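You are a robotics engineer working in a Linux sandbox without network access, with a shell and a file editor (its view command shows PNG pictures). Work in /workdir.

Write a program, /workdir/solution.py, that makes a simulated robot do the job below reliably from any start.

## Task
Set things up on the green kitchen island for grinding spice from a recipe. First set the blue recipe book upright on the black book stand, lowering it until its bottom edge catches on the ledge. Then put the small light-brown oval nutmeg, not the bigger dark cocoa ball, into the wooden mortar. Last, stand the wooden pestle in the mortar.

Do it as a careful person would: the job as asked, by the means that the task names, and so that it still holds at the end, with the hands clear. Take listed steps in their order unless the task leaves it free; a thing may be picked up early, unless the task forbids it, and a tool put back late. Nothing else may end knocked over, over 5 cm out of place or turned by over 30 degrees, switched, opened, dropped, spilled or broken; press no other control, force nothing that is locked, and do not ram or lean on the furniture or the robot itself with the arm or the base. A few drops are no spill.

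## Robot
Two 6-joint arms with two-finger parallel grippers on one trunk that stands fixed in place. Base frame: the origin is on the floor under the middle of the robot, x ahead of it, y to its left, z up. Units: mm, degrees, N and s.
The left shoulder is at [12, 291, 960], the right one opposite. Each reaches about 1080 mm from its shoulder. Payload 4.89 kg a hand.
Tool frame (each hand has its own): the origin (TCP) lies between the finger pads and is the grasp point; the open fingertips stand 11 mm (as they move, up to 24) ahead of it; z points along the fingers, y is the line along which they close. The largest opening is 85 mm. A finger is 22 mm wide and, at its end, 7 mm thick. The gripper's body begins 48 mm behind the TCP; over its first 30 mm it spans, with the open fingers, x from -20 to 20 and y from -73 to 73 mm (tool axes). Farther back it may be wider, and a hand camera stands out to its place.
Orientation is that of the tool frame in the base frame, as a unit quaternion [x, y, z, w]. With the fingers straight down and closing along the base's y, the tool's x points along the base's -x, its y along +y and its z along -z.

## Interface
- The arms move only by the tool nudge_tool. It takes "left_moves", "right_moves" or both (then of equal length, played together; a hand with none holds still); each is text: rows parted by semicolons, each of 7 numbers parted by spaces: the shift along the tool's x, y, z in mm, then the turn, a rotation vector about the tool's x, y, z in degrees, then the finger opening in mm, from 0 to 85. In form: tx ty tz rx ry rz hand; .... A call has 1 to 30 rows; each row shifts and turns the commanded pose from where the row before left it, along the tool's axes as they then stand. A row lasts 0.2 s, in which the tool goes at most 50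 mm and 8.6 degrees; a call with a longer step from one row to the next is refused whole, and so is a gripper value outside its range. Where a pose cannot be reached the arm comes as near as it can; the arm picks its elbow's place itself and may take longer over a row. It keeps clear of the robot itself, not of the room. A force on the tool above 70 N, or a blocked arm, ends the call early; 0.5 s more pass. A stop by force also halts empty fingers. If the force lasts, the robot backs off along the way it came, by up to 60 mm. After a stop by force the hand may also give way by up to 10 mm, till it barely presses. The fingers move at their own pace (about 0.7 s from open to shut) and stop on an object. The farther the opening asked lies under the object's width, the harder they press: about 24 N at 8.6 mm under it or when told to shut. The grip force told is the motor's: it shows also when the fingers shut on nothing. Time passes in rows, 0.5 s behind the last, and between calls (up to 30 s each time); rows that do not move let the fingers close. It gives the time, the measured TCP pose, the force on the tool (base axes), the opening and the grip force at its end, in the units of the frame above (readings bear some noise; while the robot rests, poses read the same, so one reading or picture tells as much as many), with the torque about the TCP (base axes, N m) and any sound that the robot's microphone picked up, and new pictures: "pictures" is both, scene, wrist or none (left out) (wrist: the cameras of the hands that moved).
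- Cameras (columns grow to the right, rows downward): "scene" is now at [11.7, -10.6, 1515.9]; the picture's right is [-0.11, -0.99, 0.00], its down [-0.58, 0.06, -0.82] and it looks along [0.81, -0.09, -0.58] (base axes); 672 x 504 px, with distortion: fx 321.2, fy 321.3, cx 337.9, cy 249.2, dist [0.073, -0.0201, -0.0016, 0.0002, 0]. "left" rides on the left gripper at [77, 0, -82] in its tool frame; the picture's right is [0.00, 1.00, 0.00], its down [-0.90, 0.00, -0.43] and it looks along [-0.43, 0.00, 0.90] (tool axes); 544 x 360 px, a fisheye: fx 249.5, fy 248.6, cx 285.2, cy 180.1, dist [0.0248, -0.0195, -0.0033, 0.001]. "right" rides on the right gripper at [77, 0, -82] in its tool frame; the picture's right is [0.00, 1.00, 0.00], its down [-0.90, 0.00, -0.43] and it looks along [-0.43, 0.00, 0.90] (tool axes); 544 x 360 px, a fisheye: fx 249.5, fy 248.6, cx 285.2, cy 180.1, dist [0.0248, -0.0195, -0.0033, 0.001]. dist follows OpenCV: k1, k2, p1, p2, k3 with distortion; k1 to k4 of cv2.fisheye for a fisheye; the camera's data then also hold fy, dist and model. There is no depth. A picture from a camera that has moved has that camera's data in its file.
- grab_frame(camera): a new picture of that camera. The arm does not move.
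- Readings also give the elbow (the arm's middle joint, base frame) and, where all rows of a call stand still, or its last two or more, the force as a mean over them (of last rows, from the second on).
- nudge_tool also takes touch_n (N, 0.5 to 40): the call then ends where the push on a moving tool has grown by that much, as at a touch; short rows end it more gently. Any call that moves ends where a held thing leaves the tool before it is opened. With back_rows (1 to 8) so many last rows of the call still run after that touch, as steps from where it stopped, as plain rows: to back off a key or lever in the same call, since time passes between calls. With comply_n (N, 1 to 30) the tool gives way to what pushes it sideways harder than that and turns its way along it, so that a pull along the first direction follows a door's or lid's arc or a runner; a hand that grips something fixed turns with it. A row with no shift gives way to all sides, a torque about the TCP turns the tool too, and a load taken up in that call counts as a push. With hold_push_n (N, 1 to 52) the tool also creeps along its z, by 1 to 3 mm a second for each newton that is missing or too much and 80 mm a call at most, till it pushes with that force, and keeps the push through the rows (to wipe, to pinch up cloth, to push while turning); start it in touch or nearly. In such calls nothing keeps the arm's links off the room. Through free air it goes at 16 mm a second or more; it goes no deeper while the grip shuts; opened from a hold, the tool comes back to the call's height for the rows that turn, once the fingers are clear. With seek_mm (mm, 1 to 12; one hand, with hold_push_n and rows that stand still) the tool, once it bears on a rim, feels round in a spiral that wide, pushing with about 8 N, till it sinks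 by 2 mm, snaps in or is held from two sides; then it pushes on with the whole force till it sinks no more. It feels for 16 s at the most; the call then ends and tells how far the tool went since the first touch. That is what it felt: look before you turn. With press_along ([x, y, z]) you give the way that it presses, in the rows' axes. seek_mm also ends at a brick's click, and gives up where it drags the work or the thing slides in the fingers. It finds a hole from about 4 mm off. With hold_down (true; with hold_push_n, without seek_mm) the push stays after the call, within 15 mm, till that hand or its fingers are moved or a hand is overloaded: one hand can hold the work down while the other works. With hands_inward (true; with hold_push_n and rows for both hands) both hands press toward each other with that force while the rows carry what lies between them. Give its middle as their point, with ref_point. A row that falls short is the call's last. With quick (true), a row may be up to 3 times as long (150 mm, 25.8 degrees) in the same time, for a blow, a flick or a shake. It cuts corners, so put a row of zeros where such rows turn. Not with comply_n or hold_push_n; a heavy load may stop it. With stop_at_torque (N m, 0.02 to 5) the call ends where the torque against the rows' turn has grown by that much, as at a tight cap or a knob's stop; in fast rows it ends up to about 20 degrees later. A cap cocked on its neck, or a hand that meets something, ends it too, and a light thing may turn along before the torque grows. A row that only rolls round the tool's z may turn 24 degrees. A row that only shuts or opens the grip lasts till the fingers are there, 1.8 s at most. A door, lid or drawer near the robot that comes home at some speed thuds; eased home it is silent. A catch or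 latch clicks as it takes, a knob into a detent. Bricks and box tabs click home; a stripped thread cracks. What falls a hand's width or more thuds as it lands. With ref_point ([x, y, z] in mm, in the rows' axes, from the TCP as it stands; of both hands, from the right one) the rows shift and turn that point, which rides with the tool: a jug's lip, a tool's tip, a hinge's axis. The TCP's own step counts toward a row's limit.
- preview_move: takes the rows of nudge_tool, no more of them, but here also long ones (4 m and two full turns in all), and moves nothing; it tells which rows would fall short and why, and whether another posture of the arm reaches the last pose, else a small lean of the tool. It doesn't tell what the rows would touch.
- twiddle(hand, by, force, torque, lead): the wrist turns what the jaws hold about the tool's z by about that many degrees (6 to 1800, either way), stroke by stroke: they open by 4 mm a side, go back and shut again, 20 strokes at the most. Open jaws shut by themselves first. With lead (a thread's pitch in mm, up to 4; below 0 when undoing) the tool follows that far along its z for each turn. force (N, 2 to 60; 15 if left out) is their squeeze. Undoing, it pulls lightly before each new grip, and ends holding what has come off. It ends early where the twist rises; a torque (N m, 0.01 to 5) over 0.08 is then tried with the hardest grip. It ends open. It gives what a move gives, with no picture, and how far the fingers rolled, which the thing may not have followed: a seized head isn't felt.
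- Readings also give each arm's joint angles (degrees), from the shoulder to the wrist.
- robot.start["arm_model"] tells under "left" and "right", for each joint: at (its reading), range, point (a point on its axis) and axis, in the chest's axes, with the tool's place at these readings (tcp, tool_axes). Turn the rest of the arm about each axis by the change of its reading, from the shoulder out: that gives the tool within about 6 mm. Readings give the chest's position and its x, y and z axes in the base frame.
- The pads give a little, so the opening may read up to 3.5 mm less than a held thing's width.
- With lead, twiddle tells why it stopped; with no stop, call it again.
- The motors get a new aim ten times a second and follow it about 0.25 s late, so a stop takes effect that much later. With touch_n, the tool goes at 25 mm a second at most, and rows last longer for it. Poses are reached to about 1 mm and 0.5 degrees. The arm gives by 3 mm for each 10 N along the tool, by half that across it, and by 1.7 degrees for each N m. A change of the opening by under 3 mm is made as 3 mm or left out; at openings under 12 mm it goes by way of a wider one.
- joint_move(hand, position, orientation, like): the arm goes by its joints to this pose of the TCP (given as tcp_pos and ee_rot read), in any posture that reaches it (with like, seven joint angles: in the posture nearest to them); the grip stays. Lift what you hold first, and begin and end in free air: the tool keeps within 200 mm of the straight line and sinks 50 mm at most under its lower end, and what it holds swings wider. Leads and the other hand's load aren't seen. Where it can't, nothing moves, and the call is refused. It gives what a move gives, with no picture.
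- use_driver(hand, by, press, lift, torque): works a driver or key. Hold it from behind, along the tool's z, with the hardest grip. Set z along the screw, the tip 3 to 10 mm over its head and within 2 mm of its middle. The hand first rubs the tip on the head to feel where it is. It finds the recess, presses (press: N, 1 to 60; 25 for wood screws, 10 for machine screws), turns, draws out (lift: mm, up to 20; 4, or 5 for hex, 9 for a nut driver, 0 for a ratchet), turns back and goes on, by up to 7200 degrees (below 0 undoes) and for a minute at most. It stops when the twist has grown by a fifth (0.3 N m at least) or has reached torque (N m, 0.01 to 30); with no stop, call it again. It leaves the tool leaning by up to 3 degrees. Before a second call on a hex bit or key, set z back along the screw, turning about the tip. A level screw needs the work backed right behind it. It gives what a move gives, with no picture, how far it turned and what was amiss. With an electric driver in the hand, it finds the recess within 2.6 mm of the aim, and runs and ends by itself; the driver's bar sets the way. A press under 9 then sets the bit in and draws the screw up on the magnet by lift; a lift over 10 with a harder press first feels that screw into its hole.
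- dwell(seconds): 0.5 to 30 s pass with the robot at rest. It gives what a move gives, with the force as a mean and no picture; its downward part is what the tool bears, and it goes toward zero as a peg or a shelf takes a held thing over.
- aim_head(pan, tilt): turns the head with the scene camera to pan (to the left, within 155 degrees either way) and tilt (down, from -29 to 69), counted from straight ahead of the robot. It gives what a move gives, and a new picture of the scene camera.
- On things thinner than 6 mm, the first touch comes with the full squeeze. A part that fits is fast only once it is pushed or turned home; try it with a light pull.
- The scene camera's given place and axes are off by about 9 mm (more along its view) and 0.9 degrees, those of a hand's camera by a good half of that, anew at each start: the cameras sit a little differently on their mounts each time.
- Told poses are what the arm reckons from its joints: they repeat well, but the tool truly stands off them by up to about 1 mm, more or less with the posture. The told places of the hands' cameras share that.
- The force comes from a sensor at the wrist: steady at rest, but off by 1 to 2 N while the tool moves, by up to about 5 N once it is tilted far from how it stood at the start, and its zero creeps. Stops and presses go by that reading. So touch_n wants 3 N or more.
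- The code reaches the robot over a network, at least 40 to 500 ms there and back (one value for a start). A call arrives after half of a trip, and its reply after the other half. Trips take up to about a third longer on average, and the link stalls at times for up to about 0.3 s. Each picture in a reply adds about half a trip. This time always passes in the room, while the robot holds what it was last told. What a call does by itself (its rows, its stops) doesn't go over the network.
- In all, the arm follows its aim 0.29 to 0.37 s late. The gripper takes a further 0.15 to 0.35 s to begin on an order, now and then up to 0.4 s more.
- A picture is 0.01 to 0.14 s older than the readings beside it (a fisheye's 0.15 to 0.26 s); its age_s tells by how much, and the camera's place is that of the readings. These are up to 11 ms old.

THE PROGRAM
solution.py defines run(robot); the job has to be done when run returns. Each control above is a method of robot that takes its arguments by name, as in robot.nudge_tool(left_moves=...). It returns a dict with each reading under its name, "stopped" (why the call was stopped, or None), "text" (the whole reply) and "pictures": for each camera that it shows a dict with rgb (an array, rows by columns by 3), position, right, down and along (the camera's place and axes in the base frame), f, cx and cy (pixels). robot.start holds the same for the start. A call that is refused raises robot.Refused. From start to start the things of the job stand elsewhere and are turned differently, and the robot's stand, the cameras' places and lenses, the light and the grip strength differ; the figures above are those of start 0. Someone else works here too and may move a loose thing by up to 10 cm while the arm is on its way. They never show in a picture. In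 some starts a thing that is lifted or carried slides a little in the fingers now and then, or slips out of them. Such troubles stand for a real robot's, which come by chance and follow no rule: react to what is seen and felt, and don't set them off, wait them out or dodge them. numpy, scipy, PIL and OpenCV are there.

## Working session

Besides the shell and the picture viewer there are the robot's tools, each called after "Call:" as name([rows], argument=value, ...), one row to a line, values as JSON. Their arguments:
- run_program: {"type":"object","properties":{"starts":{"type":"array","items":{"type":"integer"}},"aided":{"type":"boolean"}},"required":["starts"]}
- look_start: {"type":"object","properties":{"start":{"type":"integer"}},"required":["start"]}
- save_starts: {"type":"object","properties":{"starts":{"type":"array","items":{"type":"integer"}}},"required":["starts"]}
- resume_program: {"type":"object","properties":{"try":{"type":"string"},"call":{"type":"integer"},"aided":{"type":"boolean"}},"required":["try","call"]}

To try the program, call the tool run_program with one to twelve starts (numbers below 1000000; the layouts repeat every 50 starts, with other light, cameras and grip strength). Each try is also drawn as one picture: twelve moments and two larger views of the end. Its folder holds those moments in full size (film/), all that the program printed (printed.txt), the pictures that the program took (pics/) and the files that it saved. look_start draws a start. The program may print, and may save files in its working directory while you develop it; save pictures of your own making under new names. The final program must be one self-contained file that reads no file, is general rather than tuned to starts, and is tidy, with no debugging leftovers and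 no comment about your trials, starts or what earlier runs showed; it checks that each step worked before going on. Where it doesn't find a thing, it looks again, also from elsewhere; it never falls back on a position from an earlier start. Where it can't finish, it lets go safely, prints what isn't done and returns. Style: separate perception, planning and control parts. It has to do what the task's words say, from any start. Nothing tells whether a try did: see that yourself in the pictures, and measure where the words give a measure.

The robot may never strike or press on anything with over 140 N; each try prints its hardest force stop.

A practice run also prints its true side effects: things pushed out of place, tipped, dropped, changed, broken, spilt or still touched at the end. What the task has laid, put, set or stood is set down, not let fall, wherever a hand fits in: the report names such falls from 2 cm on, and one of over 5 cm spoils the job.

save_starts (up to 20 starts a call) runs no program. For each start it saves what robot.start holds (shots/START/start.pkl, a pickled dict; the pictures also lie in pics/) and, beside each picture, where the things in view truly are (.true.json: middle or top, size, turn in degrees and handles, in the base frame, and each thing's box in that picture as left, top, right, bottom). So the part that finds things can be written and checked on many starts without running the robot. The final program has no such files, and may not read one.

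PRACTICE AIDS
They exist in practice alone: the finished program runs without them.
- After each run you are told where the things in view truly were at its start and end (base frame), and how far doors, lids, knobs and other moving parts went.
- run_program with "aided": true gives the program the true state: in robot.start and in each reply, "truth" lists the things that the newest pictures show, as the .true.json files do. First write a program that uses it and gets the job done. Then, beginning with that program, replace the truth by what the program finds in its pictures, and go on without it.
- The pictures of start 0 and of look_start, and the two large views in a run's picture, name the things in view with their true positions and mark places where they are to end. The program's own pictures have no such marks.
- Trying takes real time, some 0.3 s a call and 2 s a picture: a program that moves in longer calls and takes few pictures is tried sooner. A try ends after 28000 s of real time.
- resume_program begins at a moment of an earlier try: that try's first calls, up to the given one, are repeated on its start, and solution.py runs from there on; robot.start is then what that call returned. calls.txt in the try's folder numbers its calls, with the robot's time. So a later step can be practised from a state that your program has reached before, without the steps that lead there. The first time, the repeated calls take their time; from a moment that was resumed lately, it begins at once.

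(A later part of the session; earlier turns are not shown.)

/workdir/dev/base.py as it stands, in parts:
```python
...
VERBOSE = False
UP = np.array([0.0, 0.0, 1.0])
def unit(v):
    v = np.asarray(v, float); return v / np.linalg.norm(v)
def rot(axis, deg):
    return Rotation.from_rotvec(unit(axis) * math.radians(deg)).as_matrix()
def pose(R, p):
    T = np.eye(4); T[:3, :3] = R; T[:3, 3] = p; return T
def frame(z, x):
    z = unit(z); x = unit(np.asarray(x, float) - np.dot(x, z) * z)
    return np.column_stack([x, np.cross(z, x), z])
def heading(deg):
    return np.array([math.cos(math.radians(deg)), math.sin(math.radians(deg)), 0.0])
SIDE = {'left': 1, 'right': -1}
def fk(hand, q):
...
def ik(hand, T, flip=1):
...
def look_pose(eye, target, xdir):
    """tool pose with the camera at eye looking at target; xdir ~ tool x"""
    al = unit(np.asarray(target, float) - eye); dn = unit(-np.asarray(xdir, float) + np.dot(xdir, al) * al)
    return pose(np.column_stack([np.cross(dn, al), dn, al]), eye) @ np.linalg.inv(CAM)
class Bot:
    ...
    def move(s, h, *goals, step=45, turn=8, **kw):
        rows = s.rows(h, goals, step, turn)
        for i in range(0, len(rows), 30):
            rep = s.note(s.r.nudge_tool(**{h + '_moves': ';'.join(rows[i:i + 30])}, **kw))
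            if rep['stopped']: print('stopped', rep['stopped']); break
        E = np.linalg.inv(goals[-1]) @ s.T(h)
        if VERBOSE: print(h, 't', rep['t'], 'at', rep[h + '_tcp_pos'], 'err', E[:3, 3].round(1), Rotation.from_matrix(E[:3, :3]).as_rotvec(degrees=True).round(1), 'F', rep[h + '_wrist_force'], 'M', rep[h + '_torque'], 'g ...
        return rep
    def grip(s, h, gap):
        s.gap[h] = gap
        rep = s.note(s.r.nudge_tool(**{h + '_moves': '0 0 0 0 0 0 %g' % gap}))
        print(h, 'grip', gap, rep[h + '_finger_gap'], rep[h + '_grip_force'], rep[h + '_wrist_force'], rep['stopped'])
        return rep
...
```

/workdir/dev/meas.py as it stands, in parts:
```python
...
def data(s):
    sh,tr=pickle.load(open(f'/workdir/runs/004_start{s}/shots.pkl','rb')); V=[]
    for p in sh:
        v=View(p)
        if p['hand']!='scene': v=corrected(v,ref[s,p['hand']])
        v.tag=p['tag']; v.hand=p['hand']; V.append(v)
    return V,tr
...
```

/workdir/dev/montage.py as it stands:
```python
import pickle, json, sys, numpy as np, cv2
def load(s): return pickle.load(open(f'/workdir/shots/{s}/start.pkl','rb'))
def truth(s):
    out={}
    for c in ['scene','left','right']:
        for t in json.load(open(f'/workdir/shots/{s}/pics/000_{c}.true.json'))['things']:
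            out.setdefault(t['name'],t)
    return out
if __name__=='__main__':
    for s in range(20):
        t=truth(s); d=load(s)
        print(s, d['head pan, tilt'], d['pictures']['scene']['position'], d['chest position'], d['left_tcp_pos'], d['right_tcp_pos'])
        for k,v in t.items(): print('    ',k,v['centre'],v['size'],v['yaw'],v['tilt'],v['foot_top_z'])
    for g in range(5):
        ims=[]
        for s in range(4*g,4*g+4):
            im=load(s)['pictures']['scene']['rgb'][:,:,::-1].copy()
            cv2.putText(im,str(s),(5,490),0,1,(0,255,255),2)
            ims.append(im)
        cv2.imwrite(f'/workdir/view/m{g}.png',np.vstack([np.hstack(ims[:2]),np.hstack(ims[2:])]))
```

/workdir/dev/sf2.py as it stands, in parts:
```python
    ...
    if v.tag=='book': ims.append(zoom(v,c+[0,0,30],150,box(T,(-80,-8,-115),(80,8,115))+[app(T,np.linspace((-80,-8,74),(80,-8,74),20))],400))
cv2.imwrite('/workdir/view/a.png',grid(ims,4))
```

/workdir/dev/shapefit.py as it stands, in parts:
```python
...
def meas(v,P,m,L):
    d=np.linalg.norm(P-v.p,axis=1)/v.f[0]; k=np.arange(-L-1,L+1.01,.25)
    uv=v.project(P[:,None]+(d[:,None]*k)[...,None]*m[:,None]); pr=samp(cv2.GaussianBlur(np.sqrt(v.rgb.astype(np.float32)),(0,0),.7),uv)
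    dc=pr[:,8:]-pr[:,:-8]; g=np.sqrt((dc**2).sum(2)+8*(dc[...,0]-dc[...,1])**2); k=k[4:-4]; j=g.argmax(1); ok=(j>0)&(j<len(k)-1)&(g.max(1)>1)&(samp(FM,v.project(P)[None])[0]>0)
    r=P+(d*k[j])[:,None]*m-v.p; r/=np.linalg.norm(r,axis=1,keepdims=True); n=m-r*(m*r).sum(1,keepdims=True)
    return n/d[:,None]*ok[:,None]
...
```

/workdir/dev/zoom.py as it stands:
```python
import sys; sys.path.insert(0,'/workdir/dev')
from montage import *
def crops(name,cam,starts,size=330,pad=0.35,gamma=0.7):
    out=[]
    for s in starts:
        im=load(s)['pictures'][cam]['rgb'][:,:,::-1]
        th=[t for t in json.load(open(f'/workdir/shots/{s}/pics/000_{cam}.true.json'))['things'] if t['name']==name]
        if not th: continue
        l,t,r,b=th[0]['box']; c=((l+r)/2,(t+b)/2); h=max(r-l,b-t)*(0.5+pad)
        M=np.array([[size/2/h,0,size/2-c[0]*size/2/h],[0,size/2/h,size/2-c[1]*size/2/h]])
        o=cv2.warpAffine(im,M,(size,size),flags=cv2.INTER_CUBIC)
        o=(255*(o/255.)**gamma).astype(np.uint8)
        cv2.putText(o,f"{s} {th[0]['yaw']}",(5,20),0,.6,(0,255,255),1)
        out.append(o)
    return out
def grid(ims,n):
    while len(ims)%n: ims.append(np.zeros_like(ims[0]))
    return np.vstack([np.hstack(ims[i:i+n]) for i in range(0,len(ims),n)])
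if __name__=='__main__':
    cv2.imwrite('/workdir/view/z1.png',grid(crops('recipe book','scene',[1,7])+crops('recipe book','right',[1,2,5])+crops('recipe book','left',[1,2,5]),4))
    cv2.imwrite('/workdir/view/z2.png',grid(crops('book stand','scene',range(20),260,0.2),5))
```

View /workdir/runs/005_start14/film.png

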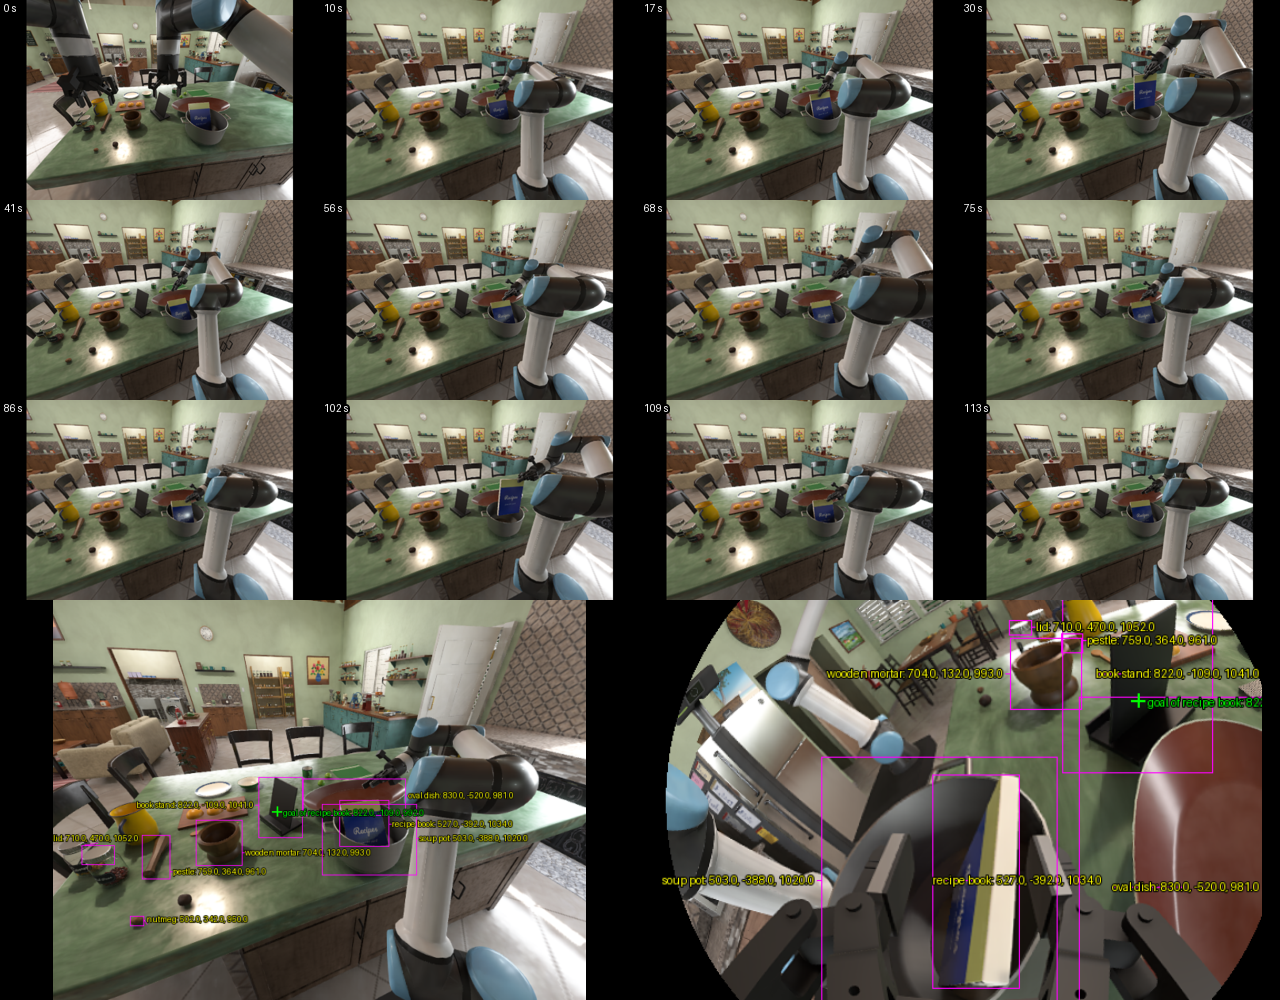

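```bash
cd /workdir
cat > dev/x4.py <<'E'
def grasp(phi,a,cs,depth=12):
    z=np.array([math.sin(math.radians(phi)),0,-math.cos(math.radians(phi))]); y=np.array([0,cs,0.])
    return pose(np.column_stack([np.cross(y,z),y,z]),[a,0,115-depth])
def sh(T,d): return pose(T[:3,:3],T[:3,3]+d)
def jm(b,h,T,n=None):
    q0=ik(h,b.T(h)); q1=ik(h,T); print('jm',None if q1 is None else q1.round())
    n=int(abs(q1-q0).max()/5)+2
    return b.move(h,*[fk(h,q0+(q1-q0)*i/n) for i in range(1,n+1)])
def run(robot):
    global VERBOSE; VERBOSE=True
    b = Bot(robot); tr = b.truth; X = np.array([1., 0, 0]); shots=[]
    def snap(c,tag):
        p=dict(b.snap(c)); p['tag']=tag; p['hand']=c; p['tool']={h:b.T(h) for h in SIDE}; p['truth']=dict(tr); shots.append(p); pickle.dump(shots, open('shots.pkl', 'wb'))
    def say(n): print('   ',n,tr[n]['centre'],tr[n]['yaw'],tr[n]['tilt'])
    B=pose(rot(UP,-90)@rot([1,0,0],-30),tr['recipe book']['centre'])
    jm(b,'left', look_pose([500,380,1380],tr['book stand']['centre'],-heading(-45)))
    robot.aim_head(pan=0, tilt=35)
    h='right'; G=grasp(-65,58,1,12)
    if (B@G)[2,0]<0: G=grasp(-65,58,-1,12)
    T=B@G; pre=sh(T,B[:3,2]*60); b.gap[h]=45
    jm(b,h,sh(pre,[0,0,30])); b.move(h,pre); snap(h,'pre'); b.move(h,T,step=15); b.grip(h,0)
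    U=pose(rot(UP,-90)@rot([1,0,0],-10),B[:3,3]+[-60,0,200])
    b.move(h,sh(T,[-10,0,30]),U@G,step=25); snap(h,'held'); snap('left','held'); say('recipe book')
    def place(tilt,y,lift):
        st=tr['book stand']
        return pose(rot(UP,st['yaw']),[*st['centre'][:2],940+lift])@pose(rot([1,0,0],-tilt),[0,y,8])@pose(np.eye(3),[0,-8,115])
    P=place(18,-36,190); P[:3,3]=[600,-60,1248]
    jm(b,h,P@G); snap('left','held'); snap('scene','held'); say('recipe book'); say('book stand')
    b.move(h,place(18,-36,120)@G) if ik(h,place(18,-36,120)@G) is not None else None
    b.move(h,place(18,-36,40)@G,step=20)
    for c in ('left','right','scene'): snap(c,'hover')
    say('recipe book'); say('book stand')
    b.move(h,place(18,-36,-10)@G,step=5,touch_n=4); snap('left','down'); say('recipe book'); say('book stand')
    b.grip(h,28); snap('left','open'); say('recipe book')
    T=b.T(h); n=place(18,0,0)[:3,1]; b.move(h,sh(T,n*5),sh(T,n*5-T[:3,2]*20+UP*15),sh(T,n*5-T[:3,2]*70+UP*40),step=8); snap('left','done'); snap('right','done'); say('recipe book'); say('book stand')
    b.gap[h]=85; jm(b,h,look_pose([480,-250,1380],tr['wooden mortar']['centre'],-heading(50)))
    h='left'; nut=np.array(tr['nutmeg']['centre']); yaw=(tr['nutmeg']['yaw']+90)%180-90
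    T=pose(frame(-UP,-heading(yaw)),[*nut[:2],967]); b.gap[h]=50
    jm(b,h,sh(T,[0,0,180])); b.move(h,sh(T,[0,0,50])); snap(h,'nut'); say('nutmeg'); T[:2,3]=tr['nutmeg']['centre'][:2]; b.move(h,sh(T,[0,0,50]),T,step=12); b.grip(h,0); snap(h,'nutheld')
    b.move(h,sh(T,[0,0,160])); m=np.array([*tr['wooden mortar']['centre'][:2],963.])
    e=unit((m-[60,420,0])*[1,1,0]); z=unit(-UP+e*.27); R=frame(z,-e)
    P=pose(R,m+e*17+UP*11-z*17); jm(b,h,sh(P,-z*130)); snap(h,'overmortar'); say('wooden mortar'); say('nutmeg')
    b.move(h,sh(P,-z*40),step=15); b.move(h,sh(P,z*6),step=4,touch_n=4); snap(h,'in'); say('nutmeg'); say('wooden mortar'); print(P[:3,3])
    b.move(h,sh(b.T(h),-z*2)); b.grip(h,30); b.move(h,sh(P,-z*130),step=15); snap(h,'nutdone'); say('nutmeg'); say('wooden mortar'); print(m+e*17)
    pc=np.array(tr['pestle']['centre']); PT=pose(frame(-X,UP),pc+[100,0,0]); be=50
    z=unit([math.sin(math.radians(be)),0,-math.cos(math.radians(be))]); T=pose(frame(z,UP),pc+[-40,0,6]); b.gap[h]=50
    jm(b,h,sh(T,[-60,0,170])); b.move(h,sh(T,-z*60)); snap(h,'pes'); say('pestle'); b.move(h,T,step=12); b.grip(h,0); G=np.linalg.inv(PT)@b.T(h)
    b.move(h,sh(T,[-60,0,200]),step=25); snap(h,'pesheld'); snap('right','pesheld'); say('pestle')
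    lam=24; ax=unit(UP-e*math.tan(math.radians(lam))); P=pose(frame(ax,e),m-e*6+UP*6)
    jm(b,h,sh(P,ax*120)@G); snap(h,'pesover'); snap('right','pesover'); say('pestle'); say('wooden mortar')
    b.move(h,sh(P,ax*25)@G,step=15); b.move(h,sh(P,-ax*12)@G,step=4,touch_n=4); snap(h,'pesin'); snap('right','pesin'); say('pestle'); print(P[:3,3]+ax*100)
    b.grip(h,45); snap('right','pesopen'); say('pestle'); T=b.T(h); b.move(h,sh(T,-T[:3,2]*50+UP*20),sh(T,-T[:3,2]*100+UP*20-e*40),step=12); robot.dwell(seconds=5); snap(h,'end'); snap('right','end'); say('pestle'); say('nutmeg')
E
cat dev/base.py dev/x4.py > solution.py
```

```text
(no output)
```

Call:
run_program(starts=[15], aided=true)

```text
start 15: the program ran to its end; ended at 113 s after 65 calls; force stops 0; side effects: island nutmeg broken; picture: runs/006_start15/film.png
truly, at the start (base frame, mm): recipe book middle [588.0, -290.0, 1048.0], turned -90.0 degrees; book stand middle [828.0, 40.0, 1041.0], turned 172.0 degrees; nutmeg middle [579.0, 99.0, 950.0], turned -131.0 degrees; wooden mortar middle [669.0, 324.0, 993.0], turned -3.0 degrees; pestle middle [759.0, 464.0, 961.0], turned -180.0 degrees; soup pot middle [530.0, -290.0, 1020.0], turned 90.0 degrees
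truly, at the end (base frame, mm): recipe book middle [553.0, -301.0, 1034.0], turned -115.0 degrees; book stand middle [826.0, 38.0, 1041.0], turned 173.0 degrees; nutmeg middle [694.0, 346.0, 984.0], turned 134.0 degrees; wooden mortar middle [669.0, 324.0, 993.0], turned -3.0 degrees; pestle middle [630.0, 325.0, 1047.0], turned 172.0 degrees; cocoa ball middle [520.0, 330.0, 956.0], turned 90.0 degrees; lid middle [710.0, 570.0, 1052.0], turned -100.0 degrees; red peas storage jar middle [710.0, 570.0, 999.0], turned -100.0 degrees; soup pot middle [530.0, -290.0, 1020.0], turned 90.0 degrees; swizzle paddle middle [875.0, 280.0, 945.0], turned 94.0 degrees; lid middle [790.0, 665.0, 1052.0], turned -100.0 degrees; corn storage jar middle [790.0, 665.0, 999.0], turned -100.0 degrees; water jug middle [906.0, 560.0, 1013.0], turned -180.0 degrees
truly, parts that move: left island drawer slides from 0 (shut) to 343 (open) mm: 0 at the start, 0 to 0 on the way, 0 at the end
he commanded pose now lies on the row's line, as far along as the tool got
left t 69.4 at [678.4, 322.3, 1002.5] err [ -0.2  -0.2 -18.5] [-0.1  0.  -0.3] F [0.0, 0.1, 1.2] M [-0.02, 0.05, -0.01] gap 12.8
    nutmeg [683.0, 322.0, 986.0] 171.0 15
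    wooden mortar [669.0, 324.0, 993.0] -3.0 0
[681.41537262 322.04289693 990.4122944 ]
left t 70.5 at [678.6, 322.4, 1004.7] err [-0.7  0.1 -0.1] [ 0. -0. -0.] F [-0.4, 0.2, 0.2] M [-0.04, 0.0, 0.0] gap 12.8
left grip 30 30.4 0.0 [0.0, 0.5, 0.7] None
left t 74.2 at [647.4, 326.8, 1115.4] err [ 0.6 -0.6  0.4] [-0.1 -0.1 -0.3] F [-0.4, 0.4, -0.2] M [-0.05, -0.03, -0.01] gap 30.4
    nutmeg [688.0, 338.0, 982.0] 155.0 90
    wooden mortar [669.0, 324.0, 993.0] -3.0 0
[685.7926406  321.35288424 963.        ]
jm [-25.  -4.   0. 119. 162.  71. 163.]
left t 83.3 at [659.6, 465.1, 1136.1] err [-0.3 -1.1  1. ] [-0.1 -0.4 -0.3] F [-0.8, 0.4, -0.6] M [-0.08, -0.02, 0.0] gap 50.4
left t 84.7 at [672.6, 464.1, 1006.1] err [ 0.1 -0.1 -0.7] [ 0.1  0.2 -0.2] F [-1.2, 0.6, -0.5] M [-0.09, -0.05, -0.03] gap 50.4
    pestle [759.0, 464.0, 961.0] -180.0 9
left t 86.8 at [719.5, 464.4, 967.5] err [ 0.7 -0.4  0.1] [-0.1  0.1  0.5] F [-1.2, 0.4, -0.3] M [-0.07, -0.03, -0.02] gap 50.4
left grip 0 27.3 43.5 [-1.2, 0.3, -0.5] None
left t 91.6 at [659.3, 464.4, 1167.2] err [ 0.3 -0.4  0.1] [-0.1  0.1 -0.3] F [-0.9, 0.4, -3.1] M [-0.08, 0.08, -0.02] gap 27.3
    pestle [699.0, 464.0, 1160.0] -179.0 10
jm [ -5.  11.   0.  65.  61.  94. 167.]
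left t 96.9 at [564.6, 340.3, 1208.5] err [-0.1  0.6  0.3] [0.3 0.  0. ] F [1.1, 0.4, -2.3] M [-0.04, 0.14, 0.01] gap 27.3
    pestle [574.0, 339.0, 1170.0] 172.0 65
    wooden mortar [669.0, 324.0, 993.0] -3.0 0
left t 99.4 at [602.7, 334.5, 1121.6] err [-0.1  0.4  0.4] [ 0.3 -0.2  0. ] F [0.1, -0.1, -1.4] M [0.03, -0.02, -0.01] gap 27.3
stopped stopped in row 10 (left hand): the force on the tool changed by as much as was asked; the commanded pose now lies on the row's line, as far along as the tool got
left t 102.0 at [614.5, 332.9, 1097.2] err [-5.7  0.2 -7.8] [-0.2  0.1 -0.2] F [0.9, -0.1, -1.8] M [0.05, 0.1, -0.01] gap 27.3
    pestle [628.0, 330.0, 1061.0] 170.0 50
[ 622.89564294  331.2676819  1060.35454576]
left grip 45 45.6 0.1 [0.5, 0.3, 0.3] None
    pestle [630.0, 325.0, 1047.0] 172.0 38
left t 106.8 at [601.5, 336.5, 1212.9] err [-0.5 -1.   0.9] [-0.  0. -0.] F [0.5, 0.0, -0.1] M [0.02, 0.03, -0.01] gap 45.6
    pestle [630.0, 325.0, 1047.0] 172.0 38
    nutmeg [694.0, 346.0, 984.0] 134.0 48
```

```bash
cd /workdir; sed -e "s/; the commanded.*//" runs/006_start15/printed.txt | head -52 | cut -c1-170; cat > dev/showshots.py <<'E'
import sys; sys.path.insert(0,'/workdir/dev')
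from zoom import *
sh=pickle.load(open(sys.argv[1]+'/shots.pkl','rb')); idx=eval(sys.argv[2]); ims=[]
for i in idx:
    p=sh[i]; im=cv2.resize((255*(p['rgb'][:,:,::-1]/255)**.8).astype(np.uint8),(480,318),interpolation=cv2.INTER_AREA); cv2.putText(im,f"{i} {p['hand']} {p['tag']}",(5,20),0,.6,(0,255,255),2); ims.append(im)
cv2.imwrite('/workdir/view/a.png',grid(ims,3)); print([(i,p['hand'],p['tag']) for i,p in enumerate(sh)])
E
python3 dev/showshots.py runs/006_start15 "[0,1,2,12,13,15,16,18,21,23,25,26]"
```

```text
jm [-14.  -6.   0.  73.  82.  65. -55.]
left t 3.7 at [575.1, 302.9, 1345.2] err [-0.7 -0.5  0.2] [ 0.3 -0.   0.2] F [-0.7, -0.3, -0.7] M [0.01, -0.01, 0.05] gap 85.3
jm [-24.  32.   0.  48.  23.  42.  58.]
right t 10.6 at [668.9, -348.8, 1219.5] err [-0.3 -0.7 -0.7] [-0.2  0.   0.1] F [-0.2, -1.0, 0.6] M [0.01, -0.07, -0.06] gap 45.1
right t 11.5 at [669.7, -347.5, 1189.4] err [0.5 0.1 0.3] [ 0.2 -0.2 -0.2] F [-0.8, -1.4, 0.6] M [0.02, -0.12, -0.14] gap 45.1
right t 13.5 at [639.7, -348.1, 1137.0] err [-0.1  0.3 -0.1] [-0.2  0.3  0. ] F [0.0, -0.9, 0.7] M [-0.01, -0.07, 0.01] gap 45.1
right grip 0 16.0 43.5 [-2.6, -0.6, 0.6] None
stopped stopped in row 5 (right hand): the held thing left the tool
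right t 16.6 at [609.4, -348.6, 1213.2] err [-111.9   86.2   51.5] [ 6.2 -0.  13.5] F [-0.1, -1.0, 0.6] M [-0.01, -0.07, -0.04] gap 0.0
    recipe book [553.0, -301.0, 1034.0] -115.0 25
jm [  34.   -5.    0.   99.  156.  121. -145.]
right t 28.8 at [538.1, -83.2, 1346.1] err [ 0.  -0.3 -0.1] [-0.   0.1  0.1] F [3.5, 2.3, -1.5] M [-0.17, -0.01, -0.27] gap 0.0
    recipe book [553.0, -301.0, 1034.0] -115.0 25
    book stand [828.0, 40.0, 1041.0] 172.0 0
right t 31.1 at [767.0, 24.6, 1277.1] err [-0.7  0.2  0. ] [-0.1 -0.  -0. ] F [3.1, 1.8, -1.2] M [-0.14, 0.01, -0.18] gap 0.0
right t 32.7 at [766.9, 24.7, 1197.5] err [-0.4 -0.  -0.2] [0.1 0.2 0. ] F [2.9, 2.6, -1.0] M [-0.17, 0.02, -0.29] gap 0.0
    recipe book [553.0, -301.0, 1034.0] -115.0 25
    book stand [828.0, 40.0, 1041.0] 172.0 0
stopped stopped in row 10 (right hand): the force on the tool changed by as much as was asked
right t 36.1 at [767.0, 24.4, 1152.7] err [ 4.2 -1.3 -2.2] [-0.1 -0.4 -0. ] F [3.4, 2.3, -1.2] M [-0.15, 0.0, -0.25] gap 0.0
    recipe book [553.0, -301.0, 1034.0] -115.0 25
    book stand [828.0, 40.0, 1041.0] 172.0 0
right grip 28 27.5 0.1 [3.6, 3.5, 0.3] None
    recipe book [553.0, -301.0, 1034.0] -115.0 25
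right t 41.5 at [702.3, 19.9, 1220.0] err [-0.3 -0.2 -0.1] [-0.1  0.   0.1] F [3.1, 3.1, -1.9] M [-0.2, -0.06, -0.37] gap 27.9
    recipe book [553.0, -301.0, 1034.0] -115.0 25
    book stand [826.0, 38.0, 1041.0] 173.0 0
jm [ -3.   3.   0.  62.  59.  52. -48.]
right t 47.4 at [532.1, -156.2, 1345.3] err [-0.3  0.2  0.1] [ 0.2 -0.2 -0.4] F [1.0, -0.3, 1.1] M [-0.04, 0.08, 0.09] gap 85.3
jm [19. 14.  0. 73. 88. 90. 68.]
left t 53.4 at [578.2, 99.0, 1147.5] err [ 0.5  0.6 -0.5] [-0.2 -0.1 -0. ] F [-0.3, 0.8, 0.7] M [-0.1, -0.05, 0.0] gap 50.4
left t 54.7 at [579.6, 98.7, 1016.9] err [-0.2 -0.6  0.1] [ 0.2  0.1 -0. ] F [0.2, 0.3, 1.1] M [-0.03, 0.03, 0.0] gap 50.4
    nutmeg [579.0, 99.0, 950.0] -131.0 0
left t 56.8 at [578.9, 98.7, 966.8] err [ 0.3 -0.1  0.2] [ 0.3  0.1 -0. ] F [0.3, 0.5, 0.9] M [-0.07, 0.05, 0.0] gap 50.4
left grip 0 13.7 43.6 [0.3, -0.1, 1.1] None
left t 60.4 at [579.8, 98.6, 1126.8] err [-0.2 -0.9  0.2] [-0.3 -0.1 -0. ] F [0.4, -0.1, 0.1] M [0.03, 0.05, 0.0] gap 12.8
jm [ -6.   4.   0.  95. 113.  86. -14.]
left t 64.7 at [648.3, 327.2, 1115.3] err [-0.2 -0.1  0.7] [0.1 0.  0.3] F [-0.4, -0.2, 0.0] M [0.04, -0.01, 0.0] gap 12.8
    wooden mortar [669.0, 324.0, 993.0] -3.0 0
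    nutmeg [653.0, 326.0, 1099.0] 171.0 15
left t 66.8 at [671.3, 323.5, 1028.9] err [-0.2 -0.1  0.2] [-0.1  0.  -0.3] F [-0.4, 0.0, 0.0] M [-0.01, -0.02, 0.01] gap 12.8
stopped stopped in row 10 (left hand): the force on the tool changed by as much as was asked
left t 69.4 at [678.4, 322.3, 1002.5] err [ -0.2  -0.2 -18.5] [-0.1  0.  -0.3] F [0.0, 0.1, 1.2] M [-0.02, 0.05, -0.01] gap 12.8
    nutmeg [683.0, 322.0, 986.0] 171.0 15
    wooden mortar [669.0, 324.0, 993.0] -3.0 0
[681.41537262 322.04289693 990.4122944 ]
left t 70.5 at [678.6, 322.4, 1004.7] err [-0.7  0.1 -0.1] [ 0. -0. -0.] F [-0.4, 0.2, 0.2] M [-0.04, 0.0, 0.0] gap 12.8
left grip 30 30.4 0.0 [0.0, 0.5, 0.7] None
left t 74.2 at [647.4, 326.8, 1115.4] err [ 0.6 -0.6  0.4] [-0.1 -0.1 -0.3] F [-0.4, 0.4, -0.2] M [-0.05, -0.03, -0.01] gap 30.4
    nutmeg [688.0, 338.0, 982.0] 155.0 90
    wooden mortar [669.0, 324.0, 993.0] -3.0 0
[685.7926406  321.35288424 963.        ]
[(0, 'right', 'pre'), (1, 'right', 'held'), (2, 'left', 'held'), (3, 'left', 'held'), (4, 'scene', 'held'), (5, 'left', 'hover'), (6, 'right', 'hover'), (7, 'scene', 'hover'), (8, 'left', 'down'), (9, 'left', 'open'), (10, 'left', 'done'), (11, 'right', 'done'), (12, 'left', 'nut'), (13, 'left', 'nutheld'), (14, 'left', 'overmortar'), (15, 'left', 'in'), (16, 'left', 'nutdone'), (17, 'left', 'pes'), (18, 'left', 'pesheld'), (19, 'right', 'pesheld'), (20, 'left', 'pesover'), (21, 'right', 'pesover'), (22, 'left', 'pesin'), (23, 'right', 'pesin'), (24, 'right', 'pesopen'), (25, 'left', 'end'), (26, 'right', 'end')]
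```

View /workdir/view/a.png

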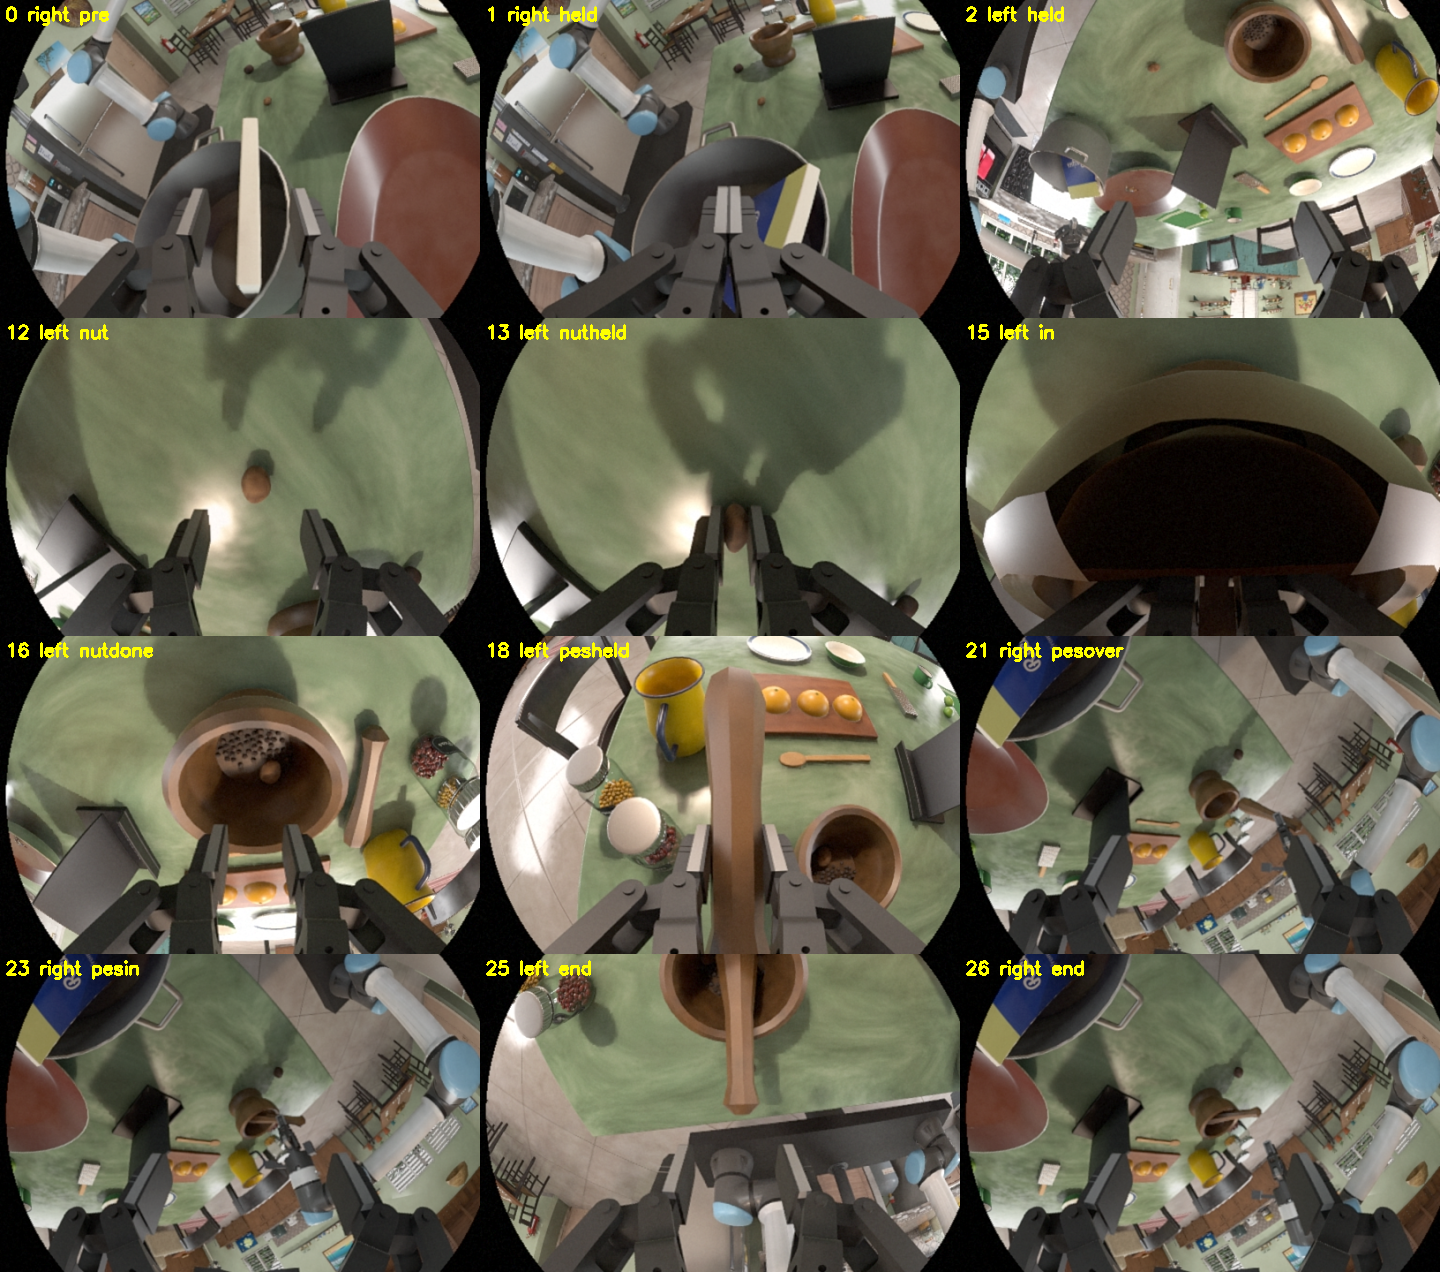

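```bash
cd /workdir
cat > dev/x5.py <<'E'
def sh(T,d): return pose(T[:3,:3],T[:3,3]+d)
def jm(b,h,T,n=None):
    q0=ik(h,b.T(h)); q1=ik(h,T)
    n=int(abs(q1-q0).max()/5)+2
    return b.move(h,*[fk(h,q0+(q1-q0)*i/n) for i in range(1,n+1)])
def run(robot):
    b = Bot(robot); tr = b.truth; X = np.array([1., 0, 0]); shots=[]
    def snap(c,tag):
        p=dict(b.snap(c)); p['tag']=tag; p['hand']=c; p['tool']={h:b.T(h) for h in SIDE}; p['truth']=dict(tr); shots.append(p); pickle.dump(shots, open('shots.pkl', 'wb'))
    def say(t,n):
        c=np.array(tr[n]['centre'])-[*tr['wooden mortar']['centre'][:2],0]; print('   ',t,n,c,tr[n]['yaw'],tr[n]['tilt'],'gap',b.last['left_finger_gap'],b.last['left_grip_force'])
    gap={(579,99):19,(502,342):17,(577,-48):18,(462,269):16}[tuple(int(a) for a in tr['nutmeg']['centre'][:2])]
    jm(b,'right',pose(frame(-UP,-X),[350,-450,1350])); robot.aim_head(pan=15, tilt=35)
    h='left'; nut=np.array(tr['nutmeg']['centre']); yaw=(tr['nutmeg']['yaw']+90)%180-90
    T=pose(frame(-UP,-heading(yaw)),[*nut[:2],967]); b.gap[h]=50
    jm(b,h,sh(T,[0,0,180])); b.move(h,sh(T,[0,0,50])); snap(h,'nut'); T[:2,3]=tr['nutmeg']['centre'][:2]; b.move(h,sh(T,[0,0,50]),T,step=12)
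    for g in (gap+9,gap+3,gap,gap): b.grip(h,g)
    snap(h,'nutheld'); b.move(h,sh(T,[0,0,160])); snap(h,'nutup'); m=np.array([*tr['wooden mortar']['centre'][:2],972.]); say('up','nutmeg')
    e=unit((m-[60,420,0])*[1,1,0]); z=unit(-UP-e*.25); R=frame(z,-e)
    P=pose(R,m-e*20+UP*11-z*17); jm(b,h,sh(P,-z*110)); snap(h,'overmortar'); say('over','nutmeg')
    b.move(h,sh(P,-z*30),step=15); r=b.move(h,sh(P,z*6),step=4,touch_n=3); snap(h,'in'); say('in','nutmeg')
    b.move(h,sh(b.T(h),-z*1)); b.grip(h,28); b.move(h,sh(P,-z*110),step=15); snap(h,'nutdone'); say('done','nutmeg')
    n=np.array(tr['nutmeg']['centre'])-m; n[2]=0; foot=m-unit(n)*max(8,min(20,35-np.linalg.norm(n)))
    pc=np.array(tr['pestle']['centre']); PT=pose(frame(-X,UP),pc+[100,0,0]); be=35
    z=unit([math.sin(math.radians(be)),0,-math.cos(math.radians(be))]); T=pose(frame(z,UP),pc+[-25,0,7]); b.gap[h]=50
    jm(b,h,sh(T,[-60,0,170])); b.move(h,sh(T,-z*60)); snap(h,'pes'); b.move(h,T,step=12); b.grip(h,0); G=np.linalg.inv(PT)@b.T(h)
    b.move(h,sh(T,[-60,0,200]),step=25); snap(h,'pesheld'); say('held','pestle')
    P=pose(frame(UP,-e),foot); print(foot-m, ik(h,P@G).round())
    jm(b,h,sh(P,UP*100)@G); snap(h,'pesover'); say('over','pestle')
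    b.move(h,sh(P,UP*20)@G,step=15); snap(h,'pesnear'); say('near','pestle'); b.move(h,sh(P,-UP*12)@G,step=3,touch_n=3); snap(h,'pesin'); say('in','pestle')
    b.grip(h,50); snap(h,'pesopen'); say('open','pestle'); T=b.T(h); b.move(h,sh(T,-T[:3,2]*100),step=12); snap(h,'end');  say('back','pestle'); robot.dwell(seconds=15); snap(h,'end'); snap('scene','end'); say('end','pestle'); say('end','nutmeg')
E
cat dev/base.py dev/x5.py | sed "s/print('stopped', rep\['stopped'\])/print('stopped', rep['stopped'][:60])/" > solution.py
```

```text
(no output)
```

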